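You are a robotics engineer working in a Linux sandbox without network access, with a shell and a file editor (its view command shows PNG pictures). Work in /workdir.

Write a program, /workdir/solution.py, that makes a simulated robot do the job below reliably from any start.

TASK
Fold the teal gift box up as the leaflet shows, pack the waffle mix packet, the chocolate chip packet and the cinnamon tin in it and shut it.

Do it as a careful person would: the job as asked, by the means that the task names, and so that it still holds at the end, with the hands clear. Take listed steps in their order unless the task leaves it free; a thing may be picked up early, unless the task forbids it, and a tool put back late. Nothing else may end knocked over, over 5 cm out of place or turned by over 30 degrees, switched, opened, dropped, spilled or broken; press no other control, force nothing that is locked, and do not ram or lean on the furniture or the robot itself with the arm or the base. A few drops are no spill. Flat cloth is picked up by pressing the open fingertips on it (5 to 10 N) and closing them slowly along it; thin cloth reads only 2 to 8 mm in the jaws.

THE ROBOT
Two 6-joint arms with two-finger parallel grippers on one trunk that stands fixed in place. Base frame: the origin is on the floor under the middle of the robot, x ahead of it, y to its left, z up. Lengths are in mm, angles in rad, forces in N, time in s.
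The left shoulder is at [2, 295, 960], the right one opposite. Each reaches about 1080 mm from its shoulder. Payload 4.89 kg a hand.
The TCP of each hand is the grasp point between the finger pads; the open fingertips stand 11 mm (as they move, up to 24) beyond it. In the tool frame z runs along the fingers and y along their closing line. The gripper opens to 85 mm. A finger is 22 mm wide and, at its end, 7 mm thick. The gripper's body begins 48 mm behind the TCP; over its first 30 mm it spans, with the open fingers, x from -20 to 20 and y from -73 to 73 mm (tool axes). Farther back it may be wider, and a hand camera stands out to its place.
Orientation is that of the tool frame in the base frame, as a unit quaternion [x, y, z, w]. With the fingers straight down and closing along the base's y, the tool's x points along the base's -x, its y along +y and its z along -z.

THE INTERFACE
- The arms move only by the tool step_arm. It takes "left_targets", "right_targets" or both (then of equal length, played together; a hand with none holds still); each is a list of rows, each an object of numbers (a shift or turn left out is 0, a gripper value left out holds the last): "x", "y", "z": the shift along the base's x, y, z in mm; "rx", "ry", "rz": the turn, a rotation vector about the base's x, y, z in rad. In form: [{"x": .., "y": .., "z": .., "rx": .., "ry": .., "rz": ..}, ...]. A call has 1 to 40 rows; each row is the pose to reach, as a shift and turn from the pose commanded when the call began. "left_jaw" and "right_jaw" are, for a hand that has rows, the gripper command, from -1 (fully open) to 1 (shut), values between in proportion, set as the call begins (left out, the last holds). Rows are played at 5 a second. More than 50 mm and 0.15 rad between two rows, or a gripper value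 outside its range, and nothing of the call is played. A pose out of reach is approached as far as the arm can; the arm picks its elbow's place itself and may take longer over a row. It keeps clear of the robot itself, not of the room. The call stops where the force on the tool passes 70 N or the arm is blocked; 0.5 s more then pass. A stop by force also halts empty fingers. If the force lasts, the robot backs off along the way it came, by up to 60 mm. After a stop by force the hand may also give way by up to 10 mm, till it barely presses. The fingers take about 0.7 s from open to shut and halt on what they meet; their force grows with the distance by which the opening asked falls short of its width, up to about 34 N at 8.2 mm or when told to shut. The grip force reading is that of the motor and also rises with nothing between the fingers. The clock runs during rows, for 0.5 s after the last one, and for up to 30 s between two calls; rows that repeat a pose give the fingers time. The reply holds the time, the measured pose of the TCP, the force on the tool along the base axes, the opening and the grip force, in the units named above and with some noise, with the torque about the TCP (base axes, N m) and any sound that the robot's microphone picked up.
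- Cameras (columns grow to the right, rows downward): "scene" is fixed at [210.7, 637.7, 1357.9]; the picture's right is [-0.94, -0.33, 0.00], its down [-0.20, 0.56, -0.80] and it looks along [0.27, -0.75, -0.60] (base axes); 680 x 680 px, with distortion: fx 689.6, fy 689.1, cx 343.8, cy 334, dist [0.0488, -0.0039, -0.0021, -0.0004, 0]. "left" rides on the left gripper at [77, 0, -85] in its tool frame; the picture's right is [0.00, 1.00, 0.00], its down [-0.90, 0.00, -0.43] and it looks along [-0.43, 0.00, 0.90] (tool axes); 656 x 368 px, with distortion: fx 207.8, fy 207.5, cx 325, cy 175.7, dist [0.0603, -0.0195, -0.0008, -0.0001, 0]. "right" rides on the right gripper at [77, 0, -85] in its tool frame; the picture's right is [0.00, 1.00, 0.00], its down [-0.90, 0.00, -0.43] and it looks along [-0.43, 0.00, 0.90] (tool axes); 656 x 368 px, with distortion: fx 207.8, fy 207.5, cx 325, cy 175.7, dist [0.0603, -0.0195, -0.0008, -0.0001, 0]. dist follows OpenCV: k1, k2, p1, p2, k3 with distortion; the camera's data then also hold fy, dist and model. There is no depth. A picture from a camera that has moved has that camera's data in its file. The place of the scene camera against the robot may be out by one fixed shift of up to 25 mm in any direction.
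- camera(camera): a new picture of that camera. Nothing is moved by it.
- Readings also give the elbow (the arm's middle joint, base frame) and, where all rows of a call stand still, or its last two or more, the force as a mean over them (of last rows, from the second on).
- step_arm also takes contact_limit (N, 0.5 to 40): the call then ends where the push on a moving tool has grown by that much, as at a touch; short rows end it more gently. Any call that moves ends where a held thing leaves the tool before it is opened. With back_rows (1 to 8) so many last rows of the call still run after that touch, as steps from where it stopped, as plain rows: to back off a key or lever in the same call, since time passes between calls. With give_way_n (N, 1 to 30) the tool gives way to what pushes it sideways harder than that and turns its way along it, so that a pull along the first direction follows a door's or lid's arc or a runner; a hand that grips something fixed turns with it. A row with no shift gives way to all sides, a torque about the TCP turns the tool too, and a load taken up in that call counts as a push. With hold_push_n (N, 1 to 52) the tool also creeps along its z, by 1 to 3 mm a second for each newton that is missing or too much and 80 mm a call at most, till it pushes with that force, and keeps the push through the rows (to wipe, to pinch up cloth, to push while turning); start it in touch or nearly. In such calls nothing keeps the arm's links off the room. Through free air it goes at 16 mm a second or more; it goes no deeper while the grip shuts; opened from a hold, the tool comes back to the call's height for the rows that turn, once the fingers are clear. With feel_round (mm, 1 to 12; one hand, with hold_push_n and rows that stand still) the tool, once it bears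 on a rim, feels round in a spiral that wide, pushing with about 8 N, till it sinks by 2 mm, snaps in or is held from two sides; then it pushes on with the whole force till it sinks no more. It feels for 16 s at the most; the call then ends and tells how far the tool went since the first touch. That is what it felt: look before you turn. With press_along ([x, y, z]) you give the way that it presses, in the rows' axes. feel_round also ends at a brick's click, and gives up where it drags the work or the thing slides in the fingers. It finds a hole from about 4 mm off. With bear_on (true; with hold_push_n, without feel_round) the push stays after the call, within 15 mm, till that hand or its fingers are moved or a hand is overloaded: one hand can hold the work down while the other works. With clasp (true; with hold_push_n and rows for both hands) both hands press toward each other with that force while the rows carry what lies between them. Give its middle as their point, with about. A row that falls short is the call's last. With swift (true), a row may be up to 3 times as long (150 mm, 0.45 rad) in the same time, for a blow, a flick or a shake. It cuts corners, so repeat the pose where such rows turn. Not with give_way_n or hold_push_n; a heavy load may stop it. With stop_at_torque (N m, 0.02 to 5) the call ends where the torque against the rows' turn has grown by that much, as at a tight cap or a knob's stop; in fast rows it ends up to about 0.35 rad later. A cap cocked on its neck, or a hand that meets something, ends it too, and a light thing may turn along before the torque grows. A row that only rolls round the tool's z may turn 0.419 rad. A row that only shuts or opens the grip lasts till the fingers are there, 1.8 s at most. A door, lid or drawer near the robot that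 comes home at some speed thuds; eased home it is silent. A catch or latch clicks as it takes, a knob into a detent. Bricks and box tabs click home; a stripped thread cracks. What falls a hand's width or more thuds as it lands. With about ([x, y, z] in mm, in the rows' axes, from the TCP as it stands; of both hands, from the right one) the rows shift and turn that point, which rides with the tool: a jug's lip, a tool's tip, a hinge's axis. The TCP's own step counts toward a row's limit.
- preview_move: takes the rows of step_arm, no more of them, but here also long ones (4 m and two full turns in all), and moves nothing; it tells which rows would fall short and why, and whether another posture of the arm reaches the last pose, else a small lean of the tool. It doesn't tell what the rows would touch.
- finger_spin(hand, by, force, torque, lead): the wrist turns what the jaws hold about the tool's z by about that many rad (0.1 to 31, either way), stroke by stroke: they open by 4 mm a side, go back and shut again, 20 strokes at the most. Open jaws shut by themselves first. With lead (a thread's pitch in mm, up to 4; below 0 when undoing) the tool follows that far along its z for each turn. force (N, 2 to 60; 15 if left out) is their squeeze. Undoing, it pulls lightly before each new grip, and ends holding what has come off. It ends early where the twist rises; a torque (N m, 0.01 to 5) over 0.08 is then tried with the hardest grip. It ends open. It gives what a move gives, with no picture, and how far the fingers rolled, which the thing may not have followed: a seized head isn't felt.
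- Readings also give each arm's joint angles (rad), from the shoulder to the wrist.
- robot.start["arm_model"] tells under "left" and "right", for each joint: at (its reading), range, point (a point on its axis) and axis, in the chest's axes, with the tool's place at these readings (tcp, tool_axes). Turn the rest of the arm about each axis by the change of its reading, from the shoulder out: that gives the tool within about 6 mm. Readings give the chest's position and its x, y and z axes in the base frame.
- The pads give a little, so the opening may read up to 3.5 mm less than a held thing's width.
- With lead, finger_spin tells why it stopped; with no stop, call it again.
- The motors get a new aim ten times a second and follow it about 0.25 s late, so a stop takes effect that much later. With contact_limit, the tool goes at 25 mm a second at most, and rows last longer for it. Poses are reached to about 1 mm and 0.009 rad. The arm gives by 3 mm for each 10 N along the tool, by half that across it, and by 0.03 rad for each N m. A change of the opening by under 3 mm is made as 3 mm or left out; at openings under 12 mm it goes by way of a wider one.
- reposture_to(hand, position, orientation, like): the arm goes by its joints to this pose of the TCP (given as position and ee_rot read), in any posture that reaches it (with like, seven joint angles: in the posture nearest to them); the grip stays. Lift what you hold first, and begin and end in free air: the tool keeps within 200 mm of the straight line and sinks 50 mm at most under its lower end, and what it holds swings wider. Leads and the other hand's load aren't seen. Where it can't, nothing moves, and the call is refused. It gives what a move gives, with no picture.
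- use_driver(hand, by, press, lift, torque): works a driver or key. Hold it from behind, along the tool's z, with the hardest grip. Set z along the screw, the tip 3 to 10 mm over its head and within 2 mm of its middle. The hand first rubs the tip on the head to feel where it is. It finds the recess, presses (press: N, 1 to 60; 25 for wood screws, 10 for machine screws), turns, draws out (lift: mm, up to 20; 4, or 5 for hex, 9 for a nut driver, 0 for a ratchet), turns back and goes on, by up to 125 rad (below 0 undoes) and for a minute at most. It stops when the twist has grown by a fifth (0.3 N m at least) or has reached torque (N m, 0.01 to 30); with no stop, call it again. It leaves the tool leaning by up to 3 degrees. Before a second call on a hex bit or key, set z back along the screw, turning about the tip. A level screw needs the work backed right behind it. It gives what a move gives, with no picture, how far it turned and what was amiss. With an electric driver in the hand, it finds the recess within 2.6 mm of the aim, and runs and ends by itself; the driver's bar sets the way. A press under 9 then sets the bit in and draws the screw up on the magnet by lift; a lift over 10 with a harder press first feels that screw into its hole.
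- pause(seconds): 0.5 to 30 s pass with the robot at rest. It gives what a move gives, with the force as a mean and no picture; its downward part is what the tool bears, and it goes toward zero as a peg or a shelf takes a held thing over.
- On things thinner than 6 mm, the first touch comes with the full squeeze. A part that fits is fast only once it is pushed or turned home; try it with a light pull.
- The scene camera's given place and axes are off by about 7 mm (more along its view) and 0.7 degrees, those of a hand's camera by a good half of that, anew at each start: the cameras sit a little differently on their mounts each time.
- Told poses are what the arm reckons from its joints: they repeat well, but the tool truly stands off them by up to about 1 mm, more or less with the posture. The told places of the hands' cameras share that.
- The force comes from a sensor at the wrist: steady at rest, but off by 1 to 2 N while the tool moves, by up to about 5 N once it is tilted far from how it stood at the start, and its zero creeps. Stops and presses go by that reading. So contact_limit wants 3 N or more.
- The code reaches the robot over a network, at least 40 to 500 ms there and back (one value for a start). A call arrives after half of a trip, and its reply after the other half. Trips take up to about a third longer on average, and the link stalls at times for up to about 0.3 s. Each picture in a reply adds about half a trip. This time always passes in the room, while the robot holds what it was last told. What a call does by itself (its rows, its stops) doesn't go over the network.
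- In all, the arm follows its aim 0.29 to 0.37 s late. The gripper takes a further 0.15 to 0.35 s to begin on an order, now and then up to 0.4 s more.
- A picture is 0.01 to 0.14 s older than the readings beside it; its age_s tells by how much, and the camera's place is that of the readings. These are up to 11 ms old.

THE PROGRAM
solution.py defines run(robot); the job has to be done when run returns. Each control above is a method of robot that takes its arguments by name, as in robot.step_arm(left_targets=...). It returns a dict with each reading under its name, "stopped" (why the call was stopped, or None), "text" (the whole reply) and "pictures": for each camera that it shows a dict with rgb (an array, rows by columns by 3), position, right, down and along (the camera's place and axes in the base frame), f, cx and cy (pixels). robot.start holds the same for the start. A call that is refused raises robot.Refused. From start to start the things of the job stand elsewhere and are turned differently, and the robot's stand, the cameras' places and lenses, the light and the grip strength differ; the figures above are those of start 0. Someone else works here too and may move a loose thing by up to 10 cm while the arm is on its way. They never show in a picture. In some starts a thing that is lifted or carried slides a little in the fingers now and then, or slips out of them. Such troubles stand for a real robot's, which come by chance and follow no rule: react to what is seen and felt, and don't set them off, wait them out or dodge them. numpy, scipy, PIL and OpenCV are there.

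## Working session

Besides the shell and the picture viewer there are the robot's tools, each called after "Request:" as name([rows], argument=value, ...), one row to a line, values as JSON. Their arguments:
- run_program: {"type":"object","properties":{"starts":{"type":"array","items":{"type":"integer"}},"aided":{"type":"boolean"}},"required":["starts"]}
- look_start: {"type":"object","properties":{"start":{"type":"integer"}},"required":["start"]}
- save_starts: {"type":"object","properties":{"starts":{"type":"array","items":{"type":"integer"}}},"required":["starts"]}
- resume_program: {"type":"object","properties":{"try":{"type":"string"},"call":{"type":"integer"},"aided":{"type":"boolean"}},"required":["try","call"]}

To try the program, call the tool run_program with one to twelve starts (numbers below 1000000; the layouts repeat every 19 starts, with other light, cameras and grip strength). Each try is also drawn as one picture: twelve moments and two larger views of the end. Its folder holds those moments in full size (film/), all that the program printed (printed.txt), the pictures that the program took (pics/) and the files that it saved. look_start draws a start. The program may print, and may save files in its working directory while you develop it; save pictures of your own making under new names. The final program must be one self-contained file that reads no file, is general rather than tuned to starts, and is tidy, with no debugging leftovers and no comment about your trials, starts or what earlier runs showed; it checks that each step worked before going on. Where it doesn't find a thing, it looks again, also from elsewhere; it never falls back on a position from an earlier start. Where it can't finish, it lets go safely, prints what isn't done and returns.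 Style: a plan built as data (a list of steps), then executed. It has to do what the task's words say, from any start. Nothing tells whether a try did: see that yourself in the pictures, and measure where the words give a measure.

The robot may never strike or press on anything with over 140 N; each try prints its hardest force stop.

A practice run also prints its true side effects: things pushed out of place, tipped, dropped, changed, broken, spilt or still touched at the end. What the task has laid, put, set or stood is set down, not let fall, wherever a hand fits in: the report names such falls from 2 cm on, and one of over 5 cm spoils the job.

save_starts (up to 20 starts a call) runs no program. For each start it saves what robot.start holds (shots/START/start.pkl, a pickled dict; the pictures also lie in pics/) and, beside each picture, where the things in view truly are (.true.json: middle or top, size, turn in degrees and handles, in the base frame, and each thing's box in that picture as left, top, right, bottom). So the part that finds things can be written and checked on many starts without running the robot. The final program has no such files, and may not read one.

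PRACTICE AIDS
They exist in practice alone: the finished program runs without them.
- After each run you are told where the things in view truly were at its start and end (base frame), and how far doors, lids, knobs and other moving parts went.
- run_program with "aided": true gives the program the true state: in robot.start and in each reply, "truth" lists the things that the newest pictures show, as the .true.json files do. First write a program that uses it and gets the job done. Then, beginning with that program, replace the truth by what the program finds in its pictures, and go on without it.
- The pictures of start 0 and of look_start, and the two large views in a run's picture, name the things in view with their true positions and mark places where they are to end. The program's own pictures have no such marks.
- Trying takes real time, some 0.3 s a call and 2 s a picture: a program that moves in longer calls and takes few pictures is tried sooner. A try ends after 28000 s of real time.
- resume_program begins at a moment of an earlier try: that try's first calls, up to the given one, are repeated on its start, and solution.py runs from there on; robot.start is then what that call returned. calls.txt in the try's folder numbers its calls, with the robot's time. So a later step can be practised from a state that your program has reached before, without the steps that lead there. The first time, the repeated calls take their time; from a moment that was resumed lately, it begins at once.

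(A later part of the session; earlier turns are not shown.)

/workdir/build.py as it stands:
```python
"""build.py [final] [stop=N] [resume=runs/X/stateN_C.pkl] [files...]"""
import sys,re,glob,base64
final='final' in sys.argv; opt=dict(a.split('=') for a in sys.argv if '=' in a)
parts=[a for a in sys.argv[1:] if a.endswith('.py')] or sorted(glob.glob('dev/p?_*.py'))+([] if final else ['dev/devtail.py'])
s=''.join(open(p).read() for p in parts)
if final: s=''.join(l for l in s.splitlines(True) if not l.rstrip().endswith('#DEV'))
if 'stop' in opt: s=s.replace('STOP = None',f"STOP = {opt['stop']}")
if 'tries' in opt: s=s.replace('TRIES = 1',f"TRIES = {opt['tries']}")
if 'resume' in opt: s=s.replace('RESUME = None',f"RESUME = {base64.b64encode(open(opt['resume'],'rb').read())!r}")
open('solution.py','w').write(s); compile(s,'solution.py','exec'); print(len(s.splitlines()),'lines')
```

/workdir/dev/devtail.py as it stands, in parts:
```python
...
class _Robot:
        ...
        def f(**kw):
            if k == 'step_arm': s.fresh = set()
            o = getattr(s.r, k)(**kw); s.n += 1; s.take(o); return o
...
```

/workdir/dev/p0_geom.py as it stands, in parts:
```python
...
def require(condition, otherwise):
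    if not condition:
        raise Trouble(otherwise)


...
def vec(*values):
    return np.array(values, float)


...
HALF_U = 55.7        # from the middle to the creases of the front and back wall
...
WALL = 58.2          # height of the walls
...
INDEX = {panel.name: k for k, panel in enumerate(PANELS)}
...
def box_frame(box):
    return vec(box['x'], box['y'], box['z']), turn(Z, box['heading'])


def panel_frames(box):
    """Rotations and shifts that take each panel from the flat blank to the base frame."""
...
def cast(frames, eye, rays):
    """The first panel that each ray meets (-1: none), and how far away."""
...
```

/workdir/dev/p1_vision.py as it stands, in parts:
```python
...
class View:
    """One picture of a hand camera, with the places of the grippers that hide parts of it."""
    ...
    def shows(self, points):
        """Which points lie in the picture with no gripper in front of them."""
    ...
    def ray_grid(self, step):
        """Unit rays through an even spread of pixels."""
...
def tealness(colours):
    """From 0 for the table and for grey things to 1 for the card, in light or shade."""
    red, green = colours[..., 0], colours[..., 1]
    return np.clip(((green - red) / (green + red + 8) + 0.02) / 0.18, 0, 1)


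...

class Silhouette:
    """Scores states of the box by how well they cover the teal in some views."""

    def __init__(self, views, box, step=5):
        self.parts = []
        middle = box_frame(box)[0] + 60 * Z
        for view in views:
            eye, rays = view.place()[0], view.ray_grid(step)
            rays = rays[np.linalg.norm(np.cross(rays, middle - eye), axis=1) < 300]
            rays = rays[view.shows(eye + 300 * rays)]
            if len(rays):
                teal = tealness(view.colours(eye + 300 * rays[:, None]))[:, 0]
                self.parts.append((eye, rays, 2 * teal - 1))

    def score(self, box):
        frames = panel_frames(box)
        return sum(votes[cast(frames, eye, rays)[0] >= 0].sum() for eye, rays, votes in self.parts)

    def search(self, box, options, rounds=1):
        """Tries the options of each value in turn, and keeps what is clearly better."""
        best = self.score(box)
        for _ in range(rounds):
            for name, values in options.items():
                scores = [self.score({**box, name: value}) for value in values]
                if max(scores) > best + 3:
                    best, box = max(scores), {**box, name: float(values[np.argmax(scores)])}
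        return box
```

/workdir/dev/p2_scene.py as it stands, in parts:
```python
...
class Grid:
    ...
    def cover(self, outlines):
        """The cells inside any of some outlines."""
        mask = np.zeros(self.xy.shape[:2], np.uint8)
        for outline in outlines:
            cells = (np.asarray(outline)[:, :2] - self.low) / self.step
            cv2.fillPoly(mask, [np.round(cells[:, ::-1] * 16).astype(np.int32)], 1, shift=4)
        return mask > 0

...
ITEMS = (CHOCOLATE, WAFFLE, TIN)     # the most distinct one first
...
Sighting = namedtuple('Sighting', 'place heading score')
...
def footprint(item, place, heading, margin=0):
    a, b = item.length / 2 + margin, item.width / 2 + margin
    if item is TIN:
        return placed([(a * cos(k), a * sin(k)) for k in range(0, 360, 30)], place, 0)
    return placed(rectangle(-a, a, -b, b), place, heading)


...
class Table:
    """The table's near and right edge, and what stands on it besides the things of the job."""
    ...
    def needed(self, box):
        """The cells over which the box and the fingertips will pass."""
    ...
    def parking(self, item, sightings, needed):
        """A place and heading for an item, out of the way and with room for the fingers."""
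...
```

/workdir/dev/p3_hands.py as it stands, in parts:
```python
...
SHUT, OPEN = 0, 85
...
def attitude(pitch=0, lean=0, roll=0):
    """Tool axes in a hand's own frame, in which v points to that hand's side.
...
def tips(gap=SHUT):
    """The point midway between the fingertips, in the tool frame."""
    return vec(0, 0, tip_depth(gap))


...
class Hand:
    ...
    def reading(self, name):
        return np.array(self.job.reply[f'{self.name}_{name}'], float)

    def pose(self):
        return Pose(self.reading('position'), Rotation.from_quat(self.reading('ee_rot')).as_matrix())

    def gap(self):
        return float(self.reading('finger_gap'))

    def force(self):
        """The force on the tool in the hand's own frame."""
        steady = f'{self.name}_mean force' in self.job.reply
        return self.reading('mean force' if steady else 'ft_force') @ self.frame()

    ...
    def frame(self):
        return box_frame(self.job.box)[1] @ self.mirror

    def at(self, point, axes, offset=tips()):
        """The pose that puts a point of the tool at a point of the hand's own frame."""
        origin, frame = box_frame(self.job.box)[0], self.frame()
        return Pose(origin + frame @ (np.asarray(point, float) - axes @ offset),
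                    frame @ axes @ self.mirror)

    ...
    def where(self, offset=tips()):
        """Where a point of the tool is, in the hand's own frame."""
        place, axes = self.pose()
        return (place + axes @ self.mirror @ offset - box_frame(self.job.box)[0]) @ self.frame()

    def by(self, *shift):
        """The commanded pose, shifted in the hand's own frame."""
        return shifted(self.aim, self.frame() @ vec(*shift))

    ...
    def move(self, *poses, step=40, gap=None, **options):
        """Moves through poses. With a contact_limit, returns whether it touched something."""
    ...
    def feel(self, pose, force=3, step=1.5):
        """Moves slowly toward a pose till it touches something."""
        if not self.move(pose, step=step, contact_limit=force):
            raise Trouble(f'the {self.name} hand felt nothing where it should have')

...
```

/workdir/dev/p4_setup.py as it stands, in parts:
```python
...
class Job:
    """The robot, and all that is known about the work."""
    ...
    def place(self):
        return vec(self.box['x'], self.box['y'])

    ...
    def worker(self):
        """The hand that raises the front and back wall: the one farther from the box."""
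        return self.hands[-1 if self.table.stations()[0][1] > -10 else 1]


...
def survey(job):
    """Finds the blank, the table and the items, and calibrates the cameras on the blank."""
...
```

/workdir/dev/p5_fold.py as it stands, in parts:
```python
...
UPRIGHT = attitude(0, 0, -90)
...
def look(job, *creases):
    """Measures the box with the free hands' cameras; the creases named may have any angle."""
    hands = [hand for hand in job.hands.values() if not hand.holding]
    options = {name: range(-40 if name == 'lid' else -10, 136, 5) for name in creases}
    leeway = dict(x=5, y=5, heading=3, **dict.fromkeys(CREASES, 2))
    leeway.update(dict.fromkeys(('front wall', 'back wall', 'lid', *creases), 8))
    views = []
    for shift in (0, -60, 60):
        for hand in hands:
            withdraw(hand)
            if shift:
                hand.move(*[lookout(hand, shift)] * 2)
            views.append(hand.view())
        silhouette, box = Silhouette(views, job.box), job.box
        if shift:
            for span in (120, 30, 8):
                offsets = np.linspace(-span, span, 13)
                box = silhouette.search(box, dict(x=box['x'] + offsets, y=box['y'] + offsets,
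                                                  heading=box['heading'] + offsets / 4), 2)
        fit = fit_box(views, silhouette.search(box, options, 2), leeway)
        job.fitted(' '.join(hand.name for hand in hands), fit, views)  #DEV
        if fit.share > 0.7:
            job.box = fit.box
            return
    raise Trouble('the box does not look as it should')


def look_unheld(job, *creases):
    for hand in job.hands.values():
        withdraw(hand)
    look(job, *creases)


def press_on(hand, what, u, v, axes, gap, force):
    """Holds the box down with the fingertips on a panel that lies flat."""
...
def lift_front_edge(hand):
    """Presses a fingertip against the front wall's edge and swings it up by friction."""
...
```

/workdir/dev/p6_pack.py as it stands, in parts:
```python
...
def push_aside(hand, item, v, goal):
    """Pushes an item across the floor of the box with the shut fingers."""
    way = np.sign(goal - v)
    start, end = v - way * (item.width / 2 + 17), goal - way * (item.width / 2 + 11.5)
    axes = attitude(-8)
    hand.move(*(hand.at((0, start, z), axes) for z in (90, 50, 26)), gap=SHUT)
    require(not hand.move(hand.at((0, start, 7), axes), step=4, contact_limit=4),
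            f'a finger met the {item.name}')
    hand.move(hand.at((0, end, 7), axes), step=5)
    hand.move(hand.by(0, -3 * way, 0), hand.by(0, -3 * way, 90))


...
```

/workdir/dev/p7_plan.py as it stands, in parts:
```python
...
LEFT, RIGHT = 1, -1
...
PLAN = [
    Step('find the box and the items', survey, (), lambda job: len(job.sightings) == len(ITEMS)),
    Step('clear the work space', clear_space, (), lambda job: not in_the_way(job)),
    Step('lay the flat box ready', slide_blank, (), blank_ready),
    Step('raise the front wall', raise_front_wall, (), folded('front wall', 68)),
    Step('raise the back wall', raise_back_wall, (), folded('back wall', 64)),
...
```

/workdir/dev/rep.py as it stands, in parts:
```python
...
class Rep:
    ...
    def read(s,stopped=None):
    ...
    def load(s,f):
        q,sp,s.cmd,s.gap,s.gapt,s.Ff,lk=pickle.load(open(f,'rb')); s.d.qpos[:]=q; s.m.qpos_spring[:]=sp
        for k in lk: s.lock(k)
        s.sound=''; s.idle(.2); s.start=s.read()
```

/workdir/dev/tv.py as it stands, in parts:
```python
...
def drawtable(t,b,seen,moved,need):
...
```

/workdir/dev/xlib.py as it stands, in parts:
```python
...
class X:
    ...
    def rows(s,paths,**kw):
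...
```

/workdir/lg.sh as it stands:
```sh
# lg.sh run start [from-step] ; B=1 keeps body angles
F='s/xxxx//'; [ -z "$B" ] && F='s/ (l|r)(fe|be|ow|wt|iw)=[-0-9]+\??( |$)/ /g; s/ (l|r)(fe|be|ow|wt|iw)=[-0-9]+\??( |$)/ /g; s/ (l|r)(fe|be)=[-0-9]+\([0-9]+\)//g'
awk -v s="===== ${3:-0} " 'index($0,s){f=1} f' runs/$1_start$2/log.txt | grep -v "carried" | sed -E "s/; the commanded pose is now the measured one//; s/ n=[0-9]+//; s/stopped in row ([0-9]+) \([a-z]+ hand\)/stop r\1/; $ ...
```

```bash
cd /workdir && cat > tmp/ed.py <<'E'
def sub(path, old, new):
    path='dev/'+[f for f in __import__('os').listdir('dev') if f.startswith(path)][0]
    s=open(path).read(); assert s.count(old)==1, (path, old, s.count(old)); open(path,'w').write(s.replace(old,new))
def between(path, first, last, new):
    path='dev/'+[f for f in __import__('os').listdir('dev') if f.startswith(path)][0]
    s=open(path).read(); a=s.index(first); b=s.index(last,a+1) if last else len(s); open(path,'w').write(s[:a]+new+s[b:])
E
python3 - <<'E'
exec(open('tmp/ed.py').read())
between('p1','class Silhouette:','    def search(','''class Likeness:
    """Scores states of the box by how well its panels cover evenly lit teal in some views."""

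    def __init__(self, views, box, step=4):
        self.parts = []
        middle = box_frame(box)[0] + 60 * Z
        for view in views:
            eye, rays = view.place()[0], view.ray_grid(step)
            rays = rays[np.linalg.norm(np.cross(rays, middle - eye), axis=1) < 300]
            rays = rays[view.shows(eye + 300 * rays)]
            if len(rays):
                colours = view.colours(eye + 300 * rays[:, None])[:, 0]
                self.parts.append((eye, rays, tealness(colours), np.log(colours[:, 1] + 12)))

    def score(self, box):
        frames, total = panel_frames(box), 0
        for eye, rays, teals, shades in self.parts:
            owners = cast(frames, eye, rays)[0]
            for panel in np.unique(owners[owners >= 0]):
                teal, shade = teals[owners == panel], shades[owners == panel]
                unlike = np.abs(shade - np.median(shade[teal >= np.median(teal)])) / 0.4
                total += (teal * (1 - 0.7 * np.minimum(unlike, 1))).sum()
                if panel != INDEX['floor']:     # the items may hide the floor
                    total -= (1 - teal).sum()
        return total

''')
sub('p1','max(scores) > best + 3','max(scores) > best + 6')
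s=open('dev/p5_fold.py').read().replace('silhouette','likeness').replace('Silhouette','Likeness'); open('dev/p5_fold.py','w').write(s)
sub('p6',"""    start, end = v - way * (item.width / 2 + 17), goal - way * (item.width / 2 + 11.5)
    axes = attitude(-8)
    hand.move(*(hand.at((0, start, z), axes) for z in (90, 50, 26)), gap=SHUT)
    require(not hand.move(hand.at((0, start, 7), axes), step=4, contact_limit=4),
            f'a finger met the {item.name}')
    hand.move(hand.at((0, end, 7), axes), step=5)
""","""    start, end = v - way * (item.width / 2 + 17), goal - way * (item.width / 2 + 11)

    def fingers(v, z):
        return hand.at((2, v, z), attitude(-4, 0, -90), tips(26))

    hand.move(*(fingers(start, z) for z in (90, 50, 26)), gap=26)
    require(not hand.move(fingers(start, 8), step=4, contact_limit=4),
            f'a finger met the {item.name}')
    hand.move(fingers(end, 8), step=5)
""")
sub('p6','"""Pushes an item across the floor of the box with the shut fingers."""','"""Pushes an item across the floor of the box with both fingers, which keeps it square."""')
E
for s in 35 38 39 21 42 43 44; do grep -h " z 7" runs/047_start$s/log.txt | cut -c1-90; grep -h "LOOK blank" runs/047_start$s/log.txt | tail -1; done; ls runs/047_start44/state* runs/047_start42/state1[2-8]*
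cat > dev/x1.py <<'E'

def _t(job, hand, reply, rows, options):
    if hand is job.worker() and hand.where()[2] < 12: job.note('   ', len(rows), 'aim', (rows[-1].place - box_frame(job.box)[0]) @ hand.frame(), 'at', np.round((hand.pose().place - box_frame(job.box)[0]) @ hand.frame(), 1), 'F', hand.force(), 'T', hand.reading('ft_torque') @ hand.frame() * 100, 'ax', hand.pose().axes[:, 2] * 57.3, 'gap', hand.gap(), bool(reply['stopped']))
Job.told = _t
def raise_front_wall(job):
    hand = job.worker()
    look_unheld(job)
    press_on(hand.other, 'floor', 22, 35, attitude(), OPEN, 40)
    lift_front_edge(hand)
    raise _Stop
PLAN[3] = PLAN[3]._replace(action=raise_front_wall)
E
python3 build.py resume=runs/047_start44/state3_72.pkl dev/p?_*.py dev/devtail.py dev/x1.py
```

```text
[29] z 739.7 table 300.0 -364.0 260.0 [445.  20.] [445.  20.] [480. -10.] [ 2.1  1.  -2.5 
[70] LOOK blank [442.   19.1  -0. ] err [ 0.   0.1 -0. ] n=304 1.00
[26] z 740.1 table 252.0 -316.0 312.0 [427.  20.] [397.  20.] [480.   0.] [ 2.5  0.5 -1.1 
[71] LOOK blank [425.4  17.7  -0.6] err [ 0.4 -0.3  0.4] n=295 1.00
[27] z 739.8 table 300.0 -368.0 260.0 [445.  20.] [445.  20.] [480. -10.] [ 0.4  1.1 -4.  
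[99] LOOK blank [444.8  17.9  -0.3] err [-0.2 -1.1 -0.3] n=299 1.00
[27] z 740.2 table 252.0 -316.0 312.0 [419.  20.] [389.  20.] [480.   0.] [ 4.9  4.  -0.7 
[72] LOOK blank [418.1  17.3  -1.3] err [ 2.1  0.3 -0.3] n=305 1.00
[30] z 740.4 table 300.0 -264.0 360.0 [445.  20.] [445.  20.] [480.   0.] [-1.2  0.3 -3.  
[100] LOOK blank [444.2  21.8  -0.9] err [0.2 1.8 0.1] n=301 1.00
[29] z 740.1 table 172.0 -268.0 296.0 [440.  20.] [440.  20.] [480.   0.] [-0.9  4.9  1.4 
[57] LOOK blank [437.4  20.   -0.3] err [ 0.4  0.  -0.3] n=290 1.00
[26] z 740.1 table 204.0 -416.0 208.0 [395. -22.] [365. -22.] [480. -62.] [-2.  -1.7  3.7 
[72] LOOK blank [395.  -24.6   0.8] err [ 1.  -0.6 -0.2] n=300 1.00
runs/047_start42/state12_282.pkl
runs/047_start42/state13_312.pkl
runs/047_start42/state14_339.pkl
runs/047_start42/state15_362.pkl
runs/047_start42/state16_377.pkl
runs/047_start42/state17_395.pkl
runs/047_start42/state18_408.pkl
runs/047_start42/state18_440.pkl
runs/047_start44/state0_0.pkl
runs/047_start44/state1_26.pkl
runs/047_start44/state2_57.pkl
runs/047_start44/state3_164.pkl
runs/047_start44/state3_72.pkl
2031 lines
```

Request:
resume_program(try="047_start44", call=72, aided=true)

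```text
start 44: the program ran to its end; ended at 227 s after 20 calls; force stops 0; side effects: gift is still touched; picture: runs/048_start44/film.png
truly, at the start (base frame, mm): teal gift box middle [395.0, -176.0, 741.0], turned -90.0 degrees; waffle mix packet middle [533.0, 128.0, 749.0], turned 156.0 degrees; teal gift box inside top [399.0, -176.0, 742.0], turned -90.0 degrees; chocolate chip packet middle [508.0, -382.0, 748.0], turned 142.0 degrees; cinnamon tin middle [699.0, -372.0, 748.0], turned 18.0 degrees; teal gift box right inner wall middle [395.0, -358.0, 741.0], turned to 0.0 degrees (shut 90.0, open 0.0); teal gift box right back ear middle [478.0, -290.0, 741.0], turned to 0.0 degrees (shut 90.0, open 0.0); teal gift box right wall top middle [395.0, -328.0, 741.0], turned to 0.0 degrees (shut 90.0, open 0.0); teal gift box right lid wing middle [565.0, -281.0, 741.0], turned to 0.0 degrees (shut 90.0, open 0.0); teal gift box right outer wall middle [395.0, -296.0, 741.0], turned to -0.0 degrees (shut 90.0, open 0.0); teal gift box left lid wing middle [566.0, -73.0, 741.0], turned to 0.0 degrees (shut 90.0, open 0.0); teal gift box left back ear middle [479.0, -63.0, 741.0], turned to 0.0 degrees (shut 90.0, open 0.0); teal gift box right front ear middle [311.0, -289.0, 741.0], turned to -0.0 degrees (shut 90.0, open 0.0); gift box leaflet middle [770.0, -116.0, 873.0], turned -89.0 degrees; teal gift box left inner wall middle [396.0, 6.0, 741.0], turned to 0.0 degrees (shut 90.0, open 0.0); tomato slice middle [530.0, 241.0, 752.0], turned -87.0 degrees
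truly, at the end (base frame, mm): teal gift box middle [395.0, -24.0, 741.0], turned -89.0 degrees; waffle mix packet middle [632.0, 190.0, 749.0], turned 91.0 degrees; teal gift box inside top [399.0, -24.0, 742.0], turned -89.0 degrees; chocolate chip packet middle [555.0, -376.0, 748.0], turned -180.0 degrees; cinnamon tin middle [699.0, -372.0, 748.0], turned 18.0 degrees; teal gift box back wall middle [480.0, -22.0, 741.0], turned to 0.0 degrees (shut 90.0, open 0.0); teal gift box right outer wall middle [396.0, -144.0, 741.0], turned to 0.0 degrees (shut 90.0, open 0.0); teal gift box right back ear middle [480.0, -136.0, 741.0], turned to 0.0 degrees (shut 90.0, open 0.0); teal gift box front wall middle [310.0, -25.0, 741.0], turned to 0.0 degrees (shut 90.0, open 0.0); teal gift box right wall top middle [397.0, -175.0, 741.0], turned to 0.1 degrees (shut 90.0, open 0.0); teal gift box right front ear middle [313.0, -138.0, 741.0], turned to 0.0 degrees (shut 90.0, open 0.0); teal gift box left front ear middle [310.0, 88.0, 741.0], turned to 0.0 degrees (shut 90.0, open 0.0); teal gift box right inner wall middle [397.0, -206.0, 741.0], turned to -0.0 degrees (shut 90.0, open 0.0); teal gift box lid middle [564.0, -21.0, 741.0], turned to 0.0 degrees (shut 90.0, open 0.0); teal gift box left outer wall middle [393.0, 96.0, 741.0], turned to -0.0 degrees (shut 90.0, open 0.0); teal gift box left back ear middle [477.0, 91.0, 741.0], turned to 0.0 degrees (shut 90.0, open 0.0)
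truly, parts that move: teal gift box right inner wall turns from 90 (shut) to 0 (open) degrees: 0 at the start, 0 to 0 on the way, -0 at the end; teal gift box right back ear turns from 90 (shut) to 0 (open) degrees: 0 at the start, 0 to 0.2 on the way, 0 at the end; teal gift box right wall top turns from 90 (shut) to 0 (open) degrees: 0 at the start, 0 to 0.1 on the way, 0.1 at the end; teal gift box right lid wing turns from 90 (shut) to 0 (open) degrees: 0 at the start, 0 to 0 on the way, 0 at the end; teal gift box right outer wall turns from 90 (shut) to 0 (open) degrees: -0 at the start, -0 to -0 on the way, 0 at the end; teal gift box left lid wing turns from 90 (shut) to 0 (open) degrees: 0 at the start, 0 to 0 on the way, 0 at the end; teal gift box left back ear turns from 90 (shut) to 0 (open) degrees: 0 at the start, 0 to 0 on the way, 0 at the end; teal gift box right front ear turns from 90 (shut) to 0 (open) degrees: -0 at the start, -0 to -0 on the way, 0 at the end
```

```bash
cd /workdir && sh lg.sh 048 44 3
```

```text
[72] ===== 3 raise the front wall t 187 real 0
[76] LOOK left right [394.9 -23.9 0.7] err [ 0.9 0.1 -0.3] 1.00
[80] 12 aim [-131.5 30. 29.4] at [-132.2 29.4 29.8] F [ 0.6 -0.1 0.8] T [1.1 9. 0. ] ax [ -0.8 -0.2 -57.3] gap 0.0 False
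[81] 7 aim [-131.5 30. 19.4] at [-132.8 29.2 23.9] F [ 0.5 -0.3 0.5] T [3.1 8. 1. ] ax [ -0.8 -0.2 -57.3] gap 0.0 True
[82] 16 aim [-113.5 30. 24. ] at [-130.7 29.6 23.9] F [0.3 0.3 0.5] T [-6. 3.1 -1. ] ax [ -0.8 -0.2 -57.3] gap 0.0 True
[83] 3 aim [-129.1 30. 24. ] at [-129.2 29.3 24. ] F [-0.2 0.4 1.3] T [-1.9 5. 0. ] ax [ -0.8 -0.2 -57.3] gap 0.0 False
[84] 3 aim [-127.4 30. 24. ] at [-127.5 29.6 24.1] F [ 0.2 0.2 -0.1] T [-7. 4.1 0. ] ax [ -0.8 -0.2 -57.3] gap 0.0 False
[85] 3 aim [-125.7 30. 24. ] at [-125.2 29.1 23.8] F [-0.5 -0.3 1.2] T [3.1 7. 2. ] ax [ -0.8 -0.2 -57.3] gap 0.0 False
[86] 3 aim [-124. 30. 24.] at [-123.9 29.4 24. ] F [-1.8 -0. 2.9] T [-3. 4. 1.] ax [ -0.8 -0.2 -57.3] gap 0.0 False
[87] 3 aim [-122.5 30. 24. ] at [-121.7 29.1 24.1] F [-2. 1. 2.9] T [-3. -4. 1.] ax [ -0.8 -0.2 -57.3] gap 0.0 False
[88] 3 aim [-121. 30. 24.] at [-120.5 29. 23.9] F [-2. 0.8 2.7] T [-3. -1. 1.] ax [ -0.8 -0.2 -57.3] gap 0.0 False
[89] 3 aim [-119.5 30. 24. ] at [-118.9 29.1 23.6] F [-1.9 0.1 2.9] T [-1. 2. 0.] ax [ -0.8 -0.2 -57.3] gap 0.0 False
[90] 3 aim [-118. 30. 24.] at [-117.7 29. 25. ] F [-3.5 1.2 5.8] T [-4.9 9.1 0. ] ax [ -0.9 -0.1 -57.3] gap 0.0 False
[90] edge 3.5 [-111.1 29. 0.7] [ 0.5 -0. 0. ] [-3.5 1.2 5.8]
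[91] 5 aim [-115.9 30. 36.1] at [-115. 28.9 35.3] F [ 0.3 -0. -0.4] T [-0.9 6. -2. ] ax [ -0.7 -0.1 -57.3] gap 0.0 False
[91] lift 11.3 5.9 [ 0.3 -0. -0.4]
```

```bash
cd /workdir && cat > dev/x1.py <<'E'

def probe(hand, pitch, dz, v=30, gap=SHUT, lean=0):
    job = hand.job; axes = attitude(pitch, lean, -90); face = tips(gap) + (7 + gap / 2) * np.sign(axes[0, 1]) * Y; edge = -HALF_U - WALL
    finger = lambda u, z: hand.at((u, v, z), axes, face)
    hand.move(*(finger(edge - 5, z) for z in (26, 11, 4)), gap=gap)
    hand.feel(finger(edge - 5, -5))
    z = hand.where(face)[2]; za = (hand.aim.place + hand.aim.axes @ hand.mirror @ face)[2] - job.box['z']
    out = []
    for u in np.arange(edge - 2, edge + 7, 0.75):
        hand.move(*[finger(u, za + dz)] * 3)
        w, f = hand.where(face), hand.force()
        out.append(f'{u-edge:.1f}:{w[0]-edge:.1f},{w[2]:.1f}|{-f[0]:.1f},{f[2]:.1f}')
        if -f[0] > 13: break
    job.note('probe', hand.name, pitch, dz, v, gap, 'z %.1f %.1f' % (z, za), ' '.join(out))
    hand.move(hand.by(-8, 0, 3), hand.by(-10, 0, 25))
def raise_front_wall(job):
    hand = job.worker()
    look_unheld(job)
    press_on(hand.other, 'floor', 22, 35, attitude(), OPEN, 40)
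    hand.move(hand.at((-125, 30, 150), UPRIGHT), gap=SHUT)
    for a in ((1, 0), (1, 0.5), (1, -0.6), (4, 0), (8, 0), (-2, 0), (1, 0, 60), (4, 0, 20)):
        probe(hand, *a)
    raise _Stop
PLAN[3] = PLAN[3]._replace(action=raise_front_wall)
E
python3 build.py resume=runs/047_start44/state3_72.pkl dev/p?_*.py dev/devtail.py dev/x1.py
```

```text
2044 lines
```

Request:
resume_program(try="047_start44", call=72, aided=true)

```text
start 44: the program ran to its end; ended at 400 s after 128 calls; force stops 0; side effects: gift is still touched; picture: runs/049_start44/film.png
truly, at the start (base frame, mm): teal gift box middle [395.0, -176.0, 741.0], turned -90.0 degrees; waffle mix packet middle [533.0, 128.0, 749.0], turned 156.0 degrees; teal gift box inside top [399.0, -176.0, 742.0], turned -90.0 degrees; chocolate chip packet middle [508.0, -382.0, 748.0], turned 142.0 degrees; cinnamon tin middle [699.0, -372.0, 748.0], turned 18.0 degrees; teal gift box right inner wall middle [395.0, -358.0, 741.0], turned to 0.0 degrees (shut 90.0, open 0.0); teal gift box right back ear middle [478.0, -290.0, 741.0], turned to 0.0 degrees (shut 90.0, open 0.0); teal gift box right wall top middle [395.0, -328.0, 741.0], turned to 0.0 degrees (shut 90.0, open 0.0); teal gift box right lid wing middle [565.0, -281.0, 741.0], turned to 0.0 degrees (shut 90.0, open 0.0); teal gift box right outer wall middle [395.0, -296.0, 741.0], turned to -0.0 degrees (shut 90.0, open 0.0); teal gift box left lid wing middle [566.0, -73.0, 741.0], turned to 0.0 degrees (shut 90.0, open 0.0); teal gift box left back ear middle [479.0, -63.0, 741.0], turned to 0.0 degrees (shut 90.0, open 0.0); teal gift box right front ear middle [311.0, -289.0, 741.0], turned to -0.0 degrees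 (shut 90.0, open 0.0); gift box leaflet middle [770.0, -116.0, 873.0], turned -89.0 degrees; teal gift box left inner wall middle [396.0, 6.0, 741.0], turned to 0.0 degrees (shut 90.0, open 0.0); tomato slice middle [530.0, 241.0, 752.0], turned -87.0 degrees
truly, at the end (base frame, mm): teal gift box middle [396.0, -23.0, 741.0], turned -89.0 degrees; waffle mix packet middle [632.0, 190.0, 749.0], turned 91.0 degrees; teal gift box inside top [400.0, -23.0, 742.0], turned -89.0 degrees; chocolate chip packet middle [555.0, -376.0, 748.0], turned -180.0 degrees; cinnamon tin middle [699.0, -372.0, 748.0], turned 18.0 degrees; teal gift box front wall middle [311.0, -25.0, 741.0], turned to 0.0 degrees (shut 90.0, open 0.0); teal gift box back wall middle [481.0, -22.0, 741.0], turned to 0.0 degrees (shut 90.0, open 0.0); teal gift box right outer wall middle [397.0, -143.0, 741.0], turned to 0.0 degrees (shut 90.0, open 0.0); teal gift box right back ear middle [481.0, -135.0, 741.0], turned to 0.0 degrees (shut 90.0, open 0.0); teal gift box left front ear middle [310.0, 88.0, 741.0], turned to 0.0 degrees (shut 90.0, open 0.0); teal gift box right wall top middle [398.0, -175.0, 741.0], turned to 0.1 degrees (shut 90.0, open 0.0); teal gift box right front ear middle [314.0, -138.0, 741.0], turned to 0.0 degrees (shut 90.0, open 0.0); teal gift box right inner wall middle [398.0, -206.0, 741.0], turned to -0.0 degrees (shut 90.0, open 0.0); teal gift box lid middle [564.0, -21.0, 741.0], turned to -0.0 degrees (shut 90.0, open 0.0); teal gift box left outer wall middle [394.0, 97.0, 741.0], turned to 0.0 degrees (shut 90.0, open 0.0); teal gift box left back ear middle [477.0, 91.0, 741.0], turned to 0.0 degrees (shut 90.0, open 0.0)
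truly, parts that move: teal gift box right inner wall turns from 90 (shut) to 0 (open) degrees: 0 at the start, 0 to 0 on the way, -0 at the end; teal gift box right back ear turns from 90 (shut) to 0 (open) degrees: 0 at the start, 0 to 0 on the way, 0 at the end; teal gift box right wall top turns from 90 (shut) to 0 (open) degrees: 0 at the start, 0 to 0.1 on the way, 0.1 at the end; teal gift box right lid wing turns from 90 (shut) to 0 (open) degrees: 0 at the start, 0 to 0 on the way, 0 at the end; teal gift box right outer wall turns from 90 (shut) to 0 (open) degrees: -0 at the start, -0 to -0 on the way, 0 at the end; teal gift box left lid wing turns from 90 (shut) to 0 (open) degrees: 0 at the start, 0 to 0 on the way, 0 at the end; teal gift box left back ear turns from 90 (shut) to 0 (open) degrees: 0 at the start, 0 to 0 on the way, 0 at the end; teal gift box right front ear turns from 90 (shut) to 0 (open) degrees: -0 at the start, -0 to -0 on the way, 0 at the end
```

```bash
cd /workdir && W=400 sh lg.sh 049 44 3
```

```text
[72] ===== 3 raise the front wall t 187 real 0
[76] LOOK left right [394.9 -23.5 0.7] err [ 0.9 0.5 -0.3] 1.00
[94] probe left 1 0 30 0 z -0.4 -0.4 -2.0:-2.2,-0.1|-0.1,0.3 -1.2:-1.4,-0.4|0.5,1.5 -0.5:-1.4,-0.4|0.4,1.6 0.2:-0.3,-0.2|0.0,0.2 1.0:0.5,-0.0|0.1,0.1 1.8:0.8,-0.3|0.5,1.8 2.5:1.7,0.8|1.6,2.7 3.2:2.4,0.9|2.0,3.5 4.0:2.8,0.8|2.9,5.1 4.8:4.0,0.8|3.2,5.4 5.5:4.0,0.8|3.0,5.1 6.2:5.4,1.3|3.4,5.8
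[109] probe left 1 0.5 30 0 z -0.4 -0.4 -2.0:-1.1,0.4|0.1,-0.2 -1.2:-1.1,0.4|0.2,-0.3 -0.5:-0.0,0.4|0.0,-0.4 0.2:0.6,0.7|-0.0,-0.4 1.0:1.3,0.2|0.6,0.7 1.8:2.0,1.0|1.3,1.8 2.5:2.8,1.2|1.8,2.8 3.2:2.8,1.2|1.8,2.9 4.0:4.4,1.2|1.6,2.6 4.8:4.4,1.2|1.4,2.4 5.5:4.9,1.3|1.8,2.5 6.2:5.9,1.4|1.6,2.4
[124] probe left 1 -0.6 30 0 z -0.3 -0.3 -2.0:-1.9,-0.5|1.3,2.2 -1.2:-1.8,-0.5|1.1,2.4 -0.5:-0.3,-0.4|1.9,2.8 0.2:-0.3,-0.4|1.9,2.8 1.0:0.4,-0.2|2.0,2.8 1.8:0.9,-0.1|2.3,3.1 2.5:1.7,-0.0|3.0,3.6 3.2:2.2,0.3|2.6,4.1 4.0:3.1,0.8|3.1,5.1 4.8:3.4,0.9|3.4,5.6 5.5:4.7,1.0|3.6,5.7 6.2:5.0,1.1|3.4,5.8
[139] probe left 4 0 30 0 z -0.5 -0.5 -2.0:-2.5,-0.1|0.0,-0.3 -1.2:-1.8,-0.6|0.7,1.3 -0.5:-0.4,-0.4|0.2,-0.1 0.2:-0.5,-0.3|0.1,-0.3 1.0:0.5,-0.2|0.3,-0.3 1.8:1.3,-0.4|1.1,1.2 2.5:1.3,-0.4|1.3,1.7 3.2:2.3,0.8|1.4,2.2 4.0:2.8,0.4|4.4,7.6 4.8:3.6,0.6|3.9,6.2 5.5:4.1,0.4|4.9,7.8 6.2:4.6,0.6|5.3,8.7
[154] probe left 8 0 30 0 z -0.8 -0.8 -2.0:-2.3,-0.4|0.3,-0.1 -1.2:-1.3,-0.9|0.8,1.2 -0.5:-0.2,-0.5|0.3,-0.1 0.2:-0.2,-0.5|0.3,-0.1 1.0:0.9,-0.4|0.4,-0.4 1.8:1.5,-0.5|1.7,2.2 2.5:2.1,0.2|1.3,2.3 3.2:2.5,0.5|2.4,3.2 4.0:2.6,0.3|3.6,5.2 4.8:3.7,0.8|2.6,4.3 5.5:3.8,0.6|3.5,5.5 6.2:5.1,0.8|2.4,4.3
[169] probe left -2 0 30 0 z 0.2 0.2 -2.0:-2.7,0.4|0.0,0.1 -1.2:-1.7,0.1|0.7,1.7 -0.5:-0.6,0.2|0.2,0.2 0.2:-0.6,0.2|0.2,0.1 1.0:0.4,0.3|0.1,-0.1 1.8:0.9,0.2|0.4,0.7 2.5:2.0,0.7|0.3,0.3 3.2:2.4,0.7|0.9,2.1 4.0:2.5,0.8|2.1,3.6 4.8:2.8,1.0|2.3,3.8 5.5:3.2,1.1|2.2,3.7 6.2:5.0,1.2|2.4,4.5
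[184] probe left 1 0 60 0 z -0.5 -0.5 -2.0:-1.6,-0.1|0.2,-0.2 -1.2:-0.8,0.2|0.3,-0.4 -0.5:-0.1,-0.2|0.5,0.3 0.2:0.8,-0.1|0.4,-0.3 1.0:0.8,-0.1|0.5,-0.3 1.8:2.1,0.2|1.0,1.4 2.5:2.5,0.2|2.1,3.0 3.2:2.6,0.7|2.4,3.5 4.0:2.7,0.7|2.5,3.6 4.8:3.6,0.9|2.7,4.4 5.5:4.2,0.8|3.4,5.7 6.2:5.4,1.2|3.1,5.8
[199] probe left 4 0 20 0 z -0.6 -0.6 -2.0:-2.4,-0.6|0.2,-0.0 -1.2:-1.4,-0.1|-0.0,-0.2 -0.5:-0.6,-0.6|0.6,1.4 0.2:-0.2,-0.3|0.0,0.0 1.0:0.7,-0.3|0.1,-0.1 1.8:0.7,-0.2|0.1,-0.1 2.5:1.7,-0.7|1.2,1.5 3.2:2.7,0.7|1.8,2.6 4.0:3.3,0.7|2.4,3.5 4.8:3.3,0.7|2.3,3.5 5.5:4.3,0.7|3.4,5.5 6.2:4.7,0.7|3.5,5.5
```

```bash
cd /workdir && python3 - <<'E'
s=open('dev/x1.py').read()
a=s.index('def raise_front_wall'); 
s=s[:a]+'''def raise_front_wall(job):
    for hand in (job.worker().other, job.worker()):
        look_unheld(job)
        press_on(hand.other, 'floor', 22, 35, attitude(), OPEN, 40 if hand is not job.worker() else 20)
        hand.move(hand.at((-125, 30, 150), UPRIGHT), gap=SHUT)
        for a in ((1, 0), (1, 0, 30, 40), (1, 0, 30, 85))[:2]:
            probe(hand, *a)
        hand.move(hand.by(0, 40, 120))
    raise _Stop
PLAN[3] = PLAN[3]._replace(action=raise_front_wall)
'''
s=s.replace("np.arange(edge - 2, edge + 7, 0.75)","np.arange(edge, edge + 6, 0.75)")
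open('dev/x1.py','w').write(s)
E
python3 build.py resume=runs/047_start44/state3_72.pkl dev/p?_*.py dev/devtail.py dev/x1.py
```

```text
2045 lines
```

Request:
resume_program(try="047_start44", call=72, aided=true)

```text
start 44: the program ran to its end; ended at 302 s after 64 calls; force stops 0; side effects: gift is still touched; picture: runs/050_start44/film.png
truly, at the start (base frame, mm): teal gift box middle [395.0, -176.0, 741.0], turned -90.0 degrees; waffle mix packet middle [533.0, 128.0, 749.0], turned 156.0 degrees; teal gift box inside top [399.0, -176.0, 742.0], turned -90.0 degrees; chocolate chip packet middle [508.0, -382.0, 748.0], turned 142.0 degrees; cinnamon tin middle [699.0, -372.0, 748.0], turned 18.0 degrees; teal gift box right inner wall middle [395.0, -358.0, 741.0], turned to 0.0 degrees (shut 90.0, open 0.0); teal gift box right back ear middle [478.0, -290.0, 741.0], turned to 0.0 degrees (shut 90.0, open 0.0); teal gift box right wall top middle [395.0, -328.0, 741.0], turned to 0.0 degrees (shut 90.0, open 0.0); teal gift box right lid wing middle [565.0, -281.0, 741.0], turned to 0.0 degrees (shut 90.0, open 0.0); teal gift box right outer wall middle [395.0, -296.0, 741.0], turned to -0.0 degrees (shut 90.0, open 0.0); teal gift box left lid wing middle [566.0, -73.0, 741.0], turned to 0.0 degrees (shut 90.0, open 0.0); teal gift box left back ear middle [479.0, -63.0, 741.0], turned to 0.0 degrees (shut 90.0, open 0.0); teal gift box right front ear middle [311.0, -289.0, 741.0], turned to -0.0 degrees (shut 90.0, open 0.0); gift box leaflet middle [770.0, -116.0, 873.0], turned -89.0 degrees; teal gift box left inner wall middle [396.0, 6.0, 741.0], turned to 0.0 degrees (shut 90.0, open 0.0); tomato slice middle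 [530.0, 241.0, 752.0], turned -87.0 degrees
truly, at the end (base frame, mm): teal gift box middle [395.0, -24.0, 741.0], turned -89.0 degrees; waffle mix packet middle [632.0, 190.0, 749.0], turned 91.0 degrees; teal gift box inside top [399.0, -24.0, 742.0], turned -89.0 degrees; chocolate chip packet middle [555.0, -376.0, 748.0], turned -180.0 degrees; cinnamon tin middle [699.0, -372.0, 748.0], turned 18.0 degrees; teal gift box back wall middle [480.0, -23.0, 741.0], turned to 0.0 degrees (shut 90.0, open 0.0); teal gift box right outer wall middle [397.0, -144.0, 741.0], turned to 0.0 degrees (shut 90.0, open 0.0); teal gift box right back ear middle [480.0, -136.0, 741.0], turned to 0.0 degrees (shut 90.0, open 0.0); teal gift box front wall middle [311.0, -25.0, 741.0], turned to 0.0 degrees (shut 90.0, open 0.0); teal gift box right wall top middle [398.0, -175.0, 741.0], turned to 0.1 degrees (shut 90.0, open 0.0); teal gift box right front ear middle [314.0, -138.0, 741.0], turned to 0.0 degrees (shut 90.0, open 0.0); teal gift box right inner wall middle [398.0, -206.0, 741.0], turned to -0.0 degrees (shut 90.0, open 0.0); teal gift box lid middle [564.0, -22.0, 741.0], turned to -0.0 degrees (shut 90.0, open 0.0); teal gift box left outer wall middle [394.0, 96.0, 741.0], turned to -0.0 degrees (shut 90.0, open 0.0); teal gift box left back ear middle [477.0, 90.0, 741.0], turned to 0.0 degrees (shut 90.0, open 0.0); teal gift box right lid wing middle [567.0, -126.0, 741.0], turned to 0.0 degrees (shut 90.0, open 0.0)
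truly, parts that move: teal gift box right inner wall turns from 90 (shut) to 0 (open) degrees: 0 at the start, 0 to 0 on the way, -0 at the end; teal gift box right back ear turns from 90 (shut) to 0 (open) degrees: 0 at the start, 0 to 0 on the way, 0 at the end; teal gift box right wall top turns from 90 (shut) to 0 (open) degrees: 0 at the start, 0 to 0.1 on the way, 0.1 at the end; teal gift box right lid wing turns from 90 (shut) to 0 (open) degrees: 0 at the start, 0 to 0 on the way, 0 at the end; teal gift box right outer wall turns from 90 (shut) to 0 (open) degrees: -0 at the start, -0 to -0 on the way, 0 at the end; teal gift box left lid wing turns from 90 (shut) to 0 (open) degrees: 0 at the start, 0 to 0 on the way, 0 at the end; teal gift box left back ear turns from 90 (shut) to 0 (open) degrees: 0 at the start, 0 to 0 on the way, 0 at the end; teal gift box right front ear turns from 90 (shut) to 0 (open) degrees: -0 at the start, -0 to -0 on the way, 0 at the end
```

```bash
cd /workdir && W=400 sh lg.sh 050 44 3; grep -h pinched runs/047_start*/log.txt | grep front | awk '{print $6}' | tr '\n' ' '; grep -h gripped runs/047_start44/log.txt
```

```text
[72] ===== 3 raise the front wall t 187 real 0
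[76] LOOK left right [395. -23.8 0.7] err [ 1. 0.2 -0.3] 1.00
[90] probe right 1 0 30 0 z -0.4 -0.4 0.0:-1.0,-0.4|1.4,0.9 0.8:0.1,-0.1|0.5,-0.5 1.5:0.1,-0.1|0.5,-0.6 2.2:0.9,0.1|0.5,-0.1 3.0:1.3,-0.3|2.8,1.5 3.8:1.4,-0.4|5.3,0.5 4.5:1.4,-0.4|5.6,0.5 5.2:1.8,-0.4|6.7,0.5
[101] probe right 1 0 30 40 z -0.4 -0.4 0.0:-0.2,0.2|0.8,-0.1 0.8:0.6,-0.4|2.0,0.9 1.5:1.0,-0.3|2.6,-0.6 2.2:1.0,-0.3|2.7,-0.8 3.0:2.6,-0.1|3.3,-0.7 3.8:2.5,-0.1|3.3,-0.7 4.5:3.7,-0.6|2.9,-0.4 5.2:4.4,-0.3|3.0,-0.5
[109] LOOK left right [395.5 -23.8 0.7] err [ 0.5 0.2 -0.3] 1.00
[123] probe left 1 0 30 0 z -0.4 -0.4 0.0:0.0,-0.2|-0.0,-0.4 0.8:0.6,-0.1|0.2,-0.4 1.5:1.4,0.1|1.8,2.4 2.2:1.4,0.1|1.8,2.7 3.0:2.1,0.8|2.7,4.2 3.8:3.2,1.0|2.5,3.9 4.5:3.2,1.0|2.6,4.1 5.2:4.7,1.2|2.4,4.4
[134] probe left 1 0 30 40 z -0.2 -0.4 0.0:-0.6,-0.1|0.0,-0.5 0.8:0.5,0.5|0.9,0.6 1.5:0.5,0.4|0.6,0.8 2.2:1.3,0.4|1.4,2.1 3.0:2.4,0.4|1.3,2.4 3.8:2.8,0.5|1.2,2.3 4.5:3.5,0.4|1.6,2.3 5.2:4.6,0.4|1.4,2.3
34.4 34.3 33.9 34.5 30.9 31.2 31.7 15.9 16.7 16.4 17.3 16.5 16.9 27.4 27.6 28.1 35.9 35.4 35.6 [35] gripped waffle mix packet left -24 43.7 19.4
[51] gripped chocolate chip packet right 38 35.9 24.0
```

```bash
cd /workdir && python3 - <<'E'
s=open('dev/x1.py').read()
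a=s.index('def raise_front_wall'); 
s=s[:a]+'''def raise_front_wall(job):
    for hand in (job.worker().other, job.worker()):
        look_unheld(job)
        press_on(hand.other, 'floor', 22, 55, attitude(), OPEN, 40)
        hand.move(hand.at((-125, 70, 150), UPRIGHT), gap=SHUT)
        for roll in (-90, 90):
            try:
                hand.move(hand.at((-125, 75, 100), attitude(0, 0, 0)), hand.at((-125, 75, 100), attitude(0, 0, roll)))
                probe(hand, 1, 0, 75, roll=roll)
            except Trouble as t: job.note(t)
        hand.move(hand.by(0, 40, 120), hand.at((-125, 115, 150), attitude(0, 0, 0)))
    raise _Stop
PLAN[3] = PLAN[3]._replace(action=raise_front_wall)
'''
s=s.replace("lean=0):","lean=0, roll=-90):").replace("attitude(pitch, lean, -90)","attitude(pitch, lean, roll)").replace("np.arange(edge, edge + 6, 0.75)","np.arange(edge+1.5, edge + 6, 0.75)").replace("hand.name, pitch","hand.name, roll, pitch")
open('dev/x1.py','w').write(s)
E
python3 build.py resume=runs/047_start44/state3_72.pkl dev/p?_*.py dev/devtail.py dev/x1.py
```

```text
2048 lines
```

Request:
resume_program(try="047_start44", call=72, aided=true)

```text
start 44: the program ran to its end; ended at 323 s after 60 calls; force stops 0; side effects: gift is still touched; gift right side is still touched; picture: runs/051_start44/film.png
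truly, at the start (base frame, mm): teal gift box middle [395.0, -176.0, 741.0], turned -90.0 degrees; waffle mix packet middle [533.0, 128.0, 749.0], turned 156.0 degrees; teal gift box inside top [399.0, -176.0, 742.0], turned -90.0 degrees; chocolate chip packet middle [508.0, -382.0, 748.0], turned 142.0 degrees; cinnamon tin middle [699.0, -372.0, 748.0], turned 18.0 degrees; teal gift box right inner wall middle [395.0, -358.0, 741.0], turned to 0.0 degrees (shut 90.0, open 0.0); teal gift box right back ear middle [478.0, -290.0, 741.0], turned to 0.0 degrees (shut 90.0, open 0.0); teal gift box right wall top middle [395.0, -328.0, 741.0], turned to 0.0 degrees (shut 90.0, open 0.0); teal gift box right lid wing middle [565.0, -281.0, 741.0], turned to 0.0 degrees (shut 90.0, open 0.0); teal gift box right outer wall middle [395.0, -296.0, 741.0], turned to -0.0 degrees (shut 90.0, open 0.0); teal gift box left lid wing middle [566.0, -73.0, 741.0], turned to 0.0 degrees (shut 90.0, open 0.0); teal gift box left back ear middle [479.0, -63.0, 741.0], turned to 0.0 degrees (shut 90.0, open 0.0); teal gift box right front ear middle [311.0, -289.0, 741.0], turned to -0.0 degrees (shut 90.0, open 0.0); gift box leaflet middle [770.0, -116.0, 873.0], turned -89.0 degrees; teal gift box left inner wall middle [396.0, 6.0, 741.0], turned to 0.0 degrees (shut 90.0, open 0.0); tomato slice middle [530.0, 241.0, 752.0], turned -87.0 degrees
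truly, at the end (base frame, mm): teal gift box middle [396.0, -24.0, 741.0], turned -89.0 degrees; waffle mix packet middle [632.0, 190.0, 749.0], turned 91.0 degrees; teal gift box inside top [400.0, -24.0, 742.0], turned -89.0 degrees; chocolate chip packet middle [555.0, -376.0, 748.0], turned -180.0 degrees; cinnamon tin middle [699.0, -372.0, 748.0], turned 18.0 degrees; teal gift box right outer wall middle [398.0, -144.0, 741.0], turned to -0.0 degrees (shut 90.0, open 0.0); teal gift box back wall middle [481.0, -22.0, 741.0], turned to 0.0 degrees (shut 90.0, open 0.0); teal gift box right back ear middle [482.0, -135.0, 741.0], turned to 0.0 degrees (shut 90.0, open 0.0); teal gift box right wall top middle [399.0, -175.0, 741.0], turned to 0.1 degrees (shut 90.0, open 0.0); teal gift box front wall middle [312.0, -25.0, 741.0], turned to 0.0 degrees (shut 90.0, open 0.0); teal gift box right front ear middle [315.0, -138.0, 741.0], turned to 0.0 degrees (shut 90.0, open 0.0); teal gift box right inner wall middle [399.0, -206.0, 741.0], turned to -0.0 degrees (shut 90.0, open 0.0); teal gift box lid middle [565.0, -21.0, 741.0], turned to -0.0 degrees (shut 90.0, open 0.0); teal gift box right lid wing middle [568.0, -125.0, 741.0], turned to 0.0 degrees (shut 90.0, open 0.0); teal gift box left outer wall middle [394.0, 96.0, 741.0], turned to -0.0 degrees (shut 90.0, open 0.0); teal gift box left front ear middle [311.0, 88.0, 741.0], turned to 0.0 degrees (shut 90.0, open 0.0)
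truly, parts that move: teal gift box right inner wall turns from 90 (shut) to 0 (open) degrees: 0 at the start, 0 to 0 on the way, -0 at the end; teal gift box right back ear turns from 90 (shut) to 0 (open) degrees: 0 at the start, 0 to 0 on the way, 0 at the end; teal gift box right wall top turns from 90 (shut) to 0 (open) degrees: 0 at the start, 0 to 0.1 on the way, 0.1 at the end; teal gift box right lid wing turns from 90 (shut) to 0 (open) degrees: 0 at the start, 0 to 0 on the way, 0 at the end; teal gift box right outer wall turns from 90 (shut) to 0 (open) degrees: -0 at the start, -0 to -0 on the way, -0 at the end; teal gift box left lid wing turns from 90 (shut) to 0 (open) degrees: 0 at the start, 0 to 0 on the way, 0 at the end; teal gift box left back ear turns from 90 (shut) to 0 (open) degrees: 0 at the start, 0 to 0 on the way, 0 at the end; teal gift box right front ear turns from 90 (shut) to 0 (open) degrees: -0 at the start, -0 to -0 on the way, 0 at the end
```

```bash
cd /workdir && W=300 sh lg.sh 051 44 3
```

```text
[72] ===== 3 raise the front wall t 187 real 0
[76] LOOK left right [394.9 -23.6 0.7] err [ 0.9 0.4 -0.3] 1.00
[89] probe right -90 1 0 75 0 z -0.3 -0.3 1.5:1.2,0.0|0.9,-0.2 2.2:1.4,-0.3|3.2,1.7 3.0:1.7,-0.4|4.8,0.4 3.8:1.8,-0.4|5.1,0.5 4.5:2.4,-0.3|6.3,0.7 5.2:2.7,-0.2|6.9,1.0
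[99] probe right 90 1 0 75 0 z -0.2 -0.2 1.5:1.3,0.0|0.6,0.2 2.2:2.0,-0.7|2.1,1.3 3.0:2.3,-0.6|3.3,-0.3 3.8:2.4,-0.0|5.3,0.4 4.5:2.6,-0.0|5.4,0.4 5.2:2.6,-0.0|6.0,0.6
[107] LOOK left right [395.9 -24.1 0.9] err [ 0.9 -0.1 -0.1] 1.00
[120] probe left -90 1 0 75 0 z -0.3 -0.3 1.5:0.7,-0.5|1.7,0.7 2.2:0.9,-0.5|3.0,-0.4 3.0:2.3,1.0|2.3,2.8 3.8:2.6,1.0|3.4,5.1 4.5:4.0,1.0|3.5,5.7 5.2:4.1,1.0|3.2,5.4
[130] probe left 90 1 0 75 0 z -0.3 -0.3 1.5:1.0,-0.1|0.4,0.1 2.2:1.0,0.0|0.5,-0.1 3.0:2.9,0.9|3.2,5.2 3.8:3.8,0.9|4.0,5.6 4.5:3.8,0.8|3.7,5.5 5.2:4.5,1.2|3.7,5.4
```

```bash
cd /workdir
cat > tmp/park.py <<'E'
import sys; exec(open('dev/tv.py').read())
ims=[]
for d in sys.argv[1:]:
    D=pickle.load(open(d+'/survey.pkl','rb')); V=[]; M={}
    for s in D['views']:
        v=View.__new__(View); vars(v).update(s); v.rgb=v.rgb.astype(np.float32); V.append(v)
    b=D['box']; t=Table(V,b); T=D['truth']
    seen={it:Sighting(vec(*T[it.name]['centre'][:2]),T[it.name]['yaw'],1) for it in ITEMS}; now=dict(seen); need=t.needed(b); moved={}
    for it in sorted(ITEMS,key=lambda i:-i.length):
        if (need&t.grid.cover([footprint(it,*seen[it][:2],5)])).any():
            now[it]=moved[it]=Sighting(*t.parking(it,now,need),1); print(d[-7:],it.name[:4],seen[it].place,moved[it][:2],round(Table.merit,1))
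    ims.append(drawtable(t,b,seen,moved,need))
while len(ims)%4: ims.append(ims[0]*0)
cv2.imwrite('tmp/m.png',np.vstack([np.hstack(ims[i:i+4]) for i in range(0,len(ims),4)]))
E
python3 tmp/park.py runs/047_start*
```

```text
start21 waff [560. 249.] (array([584., 244.]), 90) 21.7
start21 choc [ 558. -232.] (array([ 580., -232.]), 90) 21.7
start35 waff [723. 136.] (array([744., 176.]), 90) 21.5
start38 waff [510. 244.] (array([608., 216.]), 0) 20.8
start38 choc [ 576. -267.] (array([ 612., -276.]), 0) 21.6
start39 waff [547. 190.] (array([696., 188.]), 90) 20.2
start39 choc [ 724. -202.] (array([ 728., -276.]), 0) 21.1
start39 cinn [ 635. -240.] (array([ 656., -324.]), 0) 20.5
start41 choc [ 475. -152.] (array([332., 328.]), 0) 16.0
start41 cinn [ 585. -186.] (array([ 696., -172.]), 90) 20.7
start42 waff [591. 287.] (array([616., 284.]), 0) 21.7
start42 choc [ 536. -203.] (array([ 736., -224.]), 0) 19.6
start42 cinn [ 659. -189.] (array([ 620., -212.]), 0) 21.5
start43 choc [ 585. -194.] (array([ 600., -212.]), 0) 21.7
start44 waff [533. 128.] (array([632., 192.]), 90) 20.6
start44 choc [ 508. -382.] (array([ 552., -376.]), 0) 21.5
```

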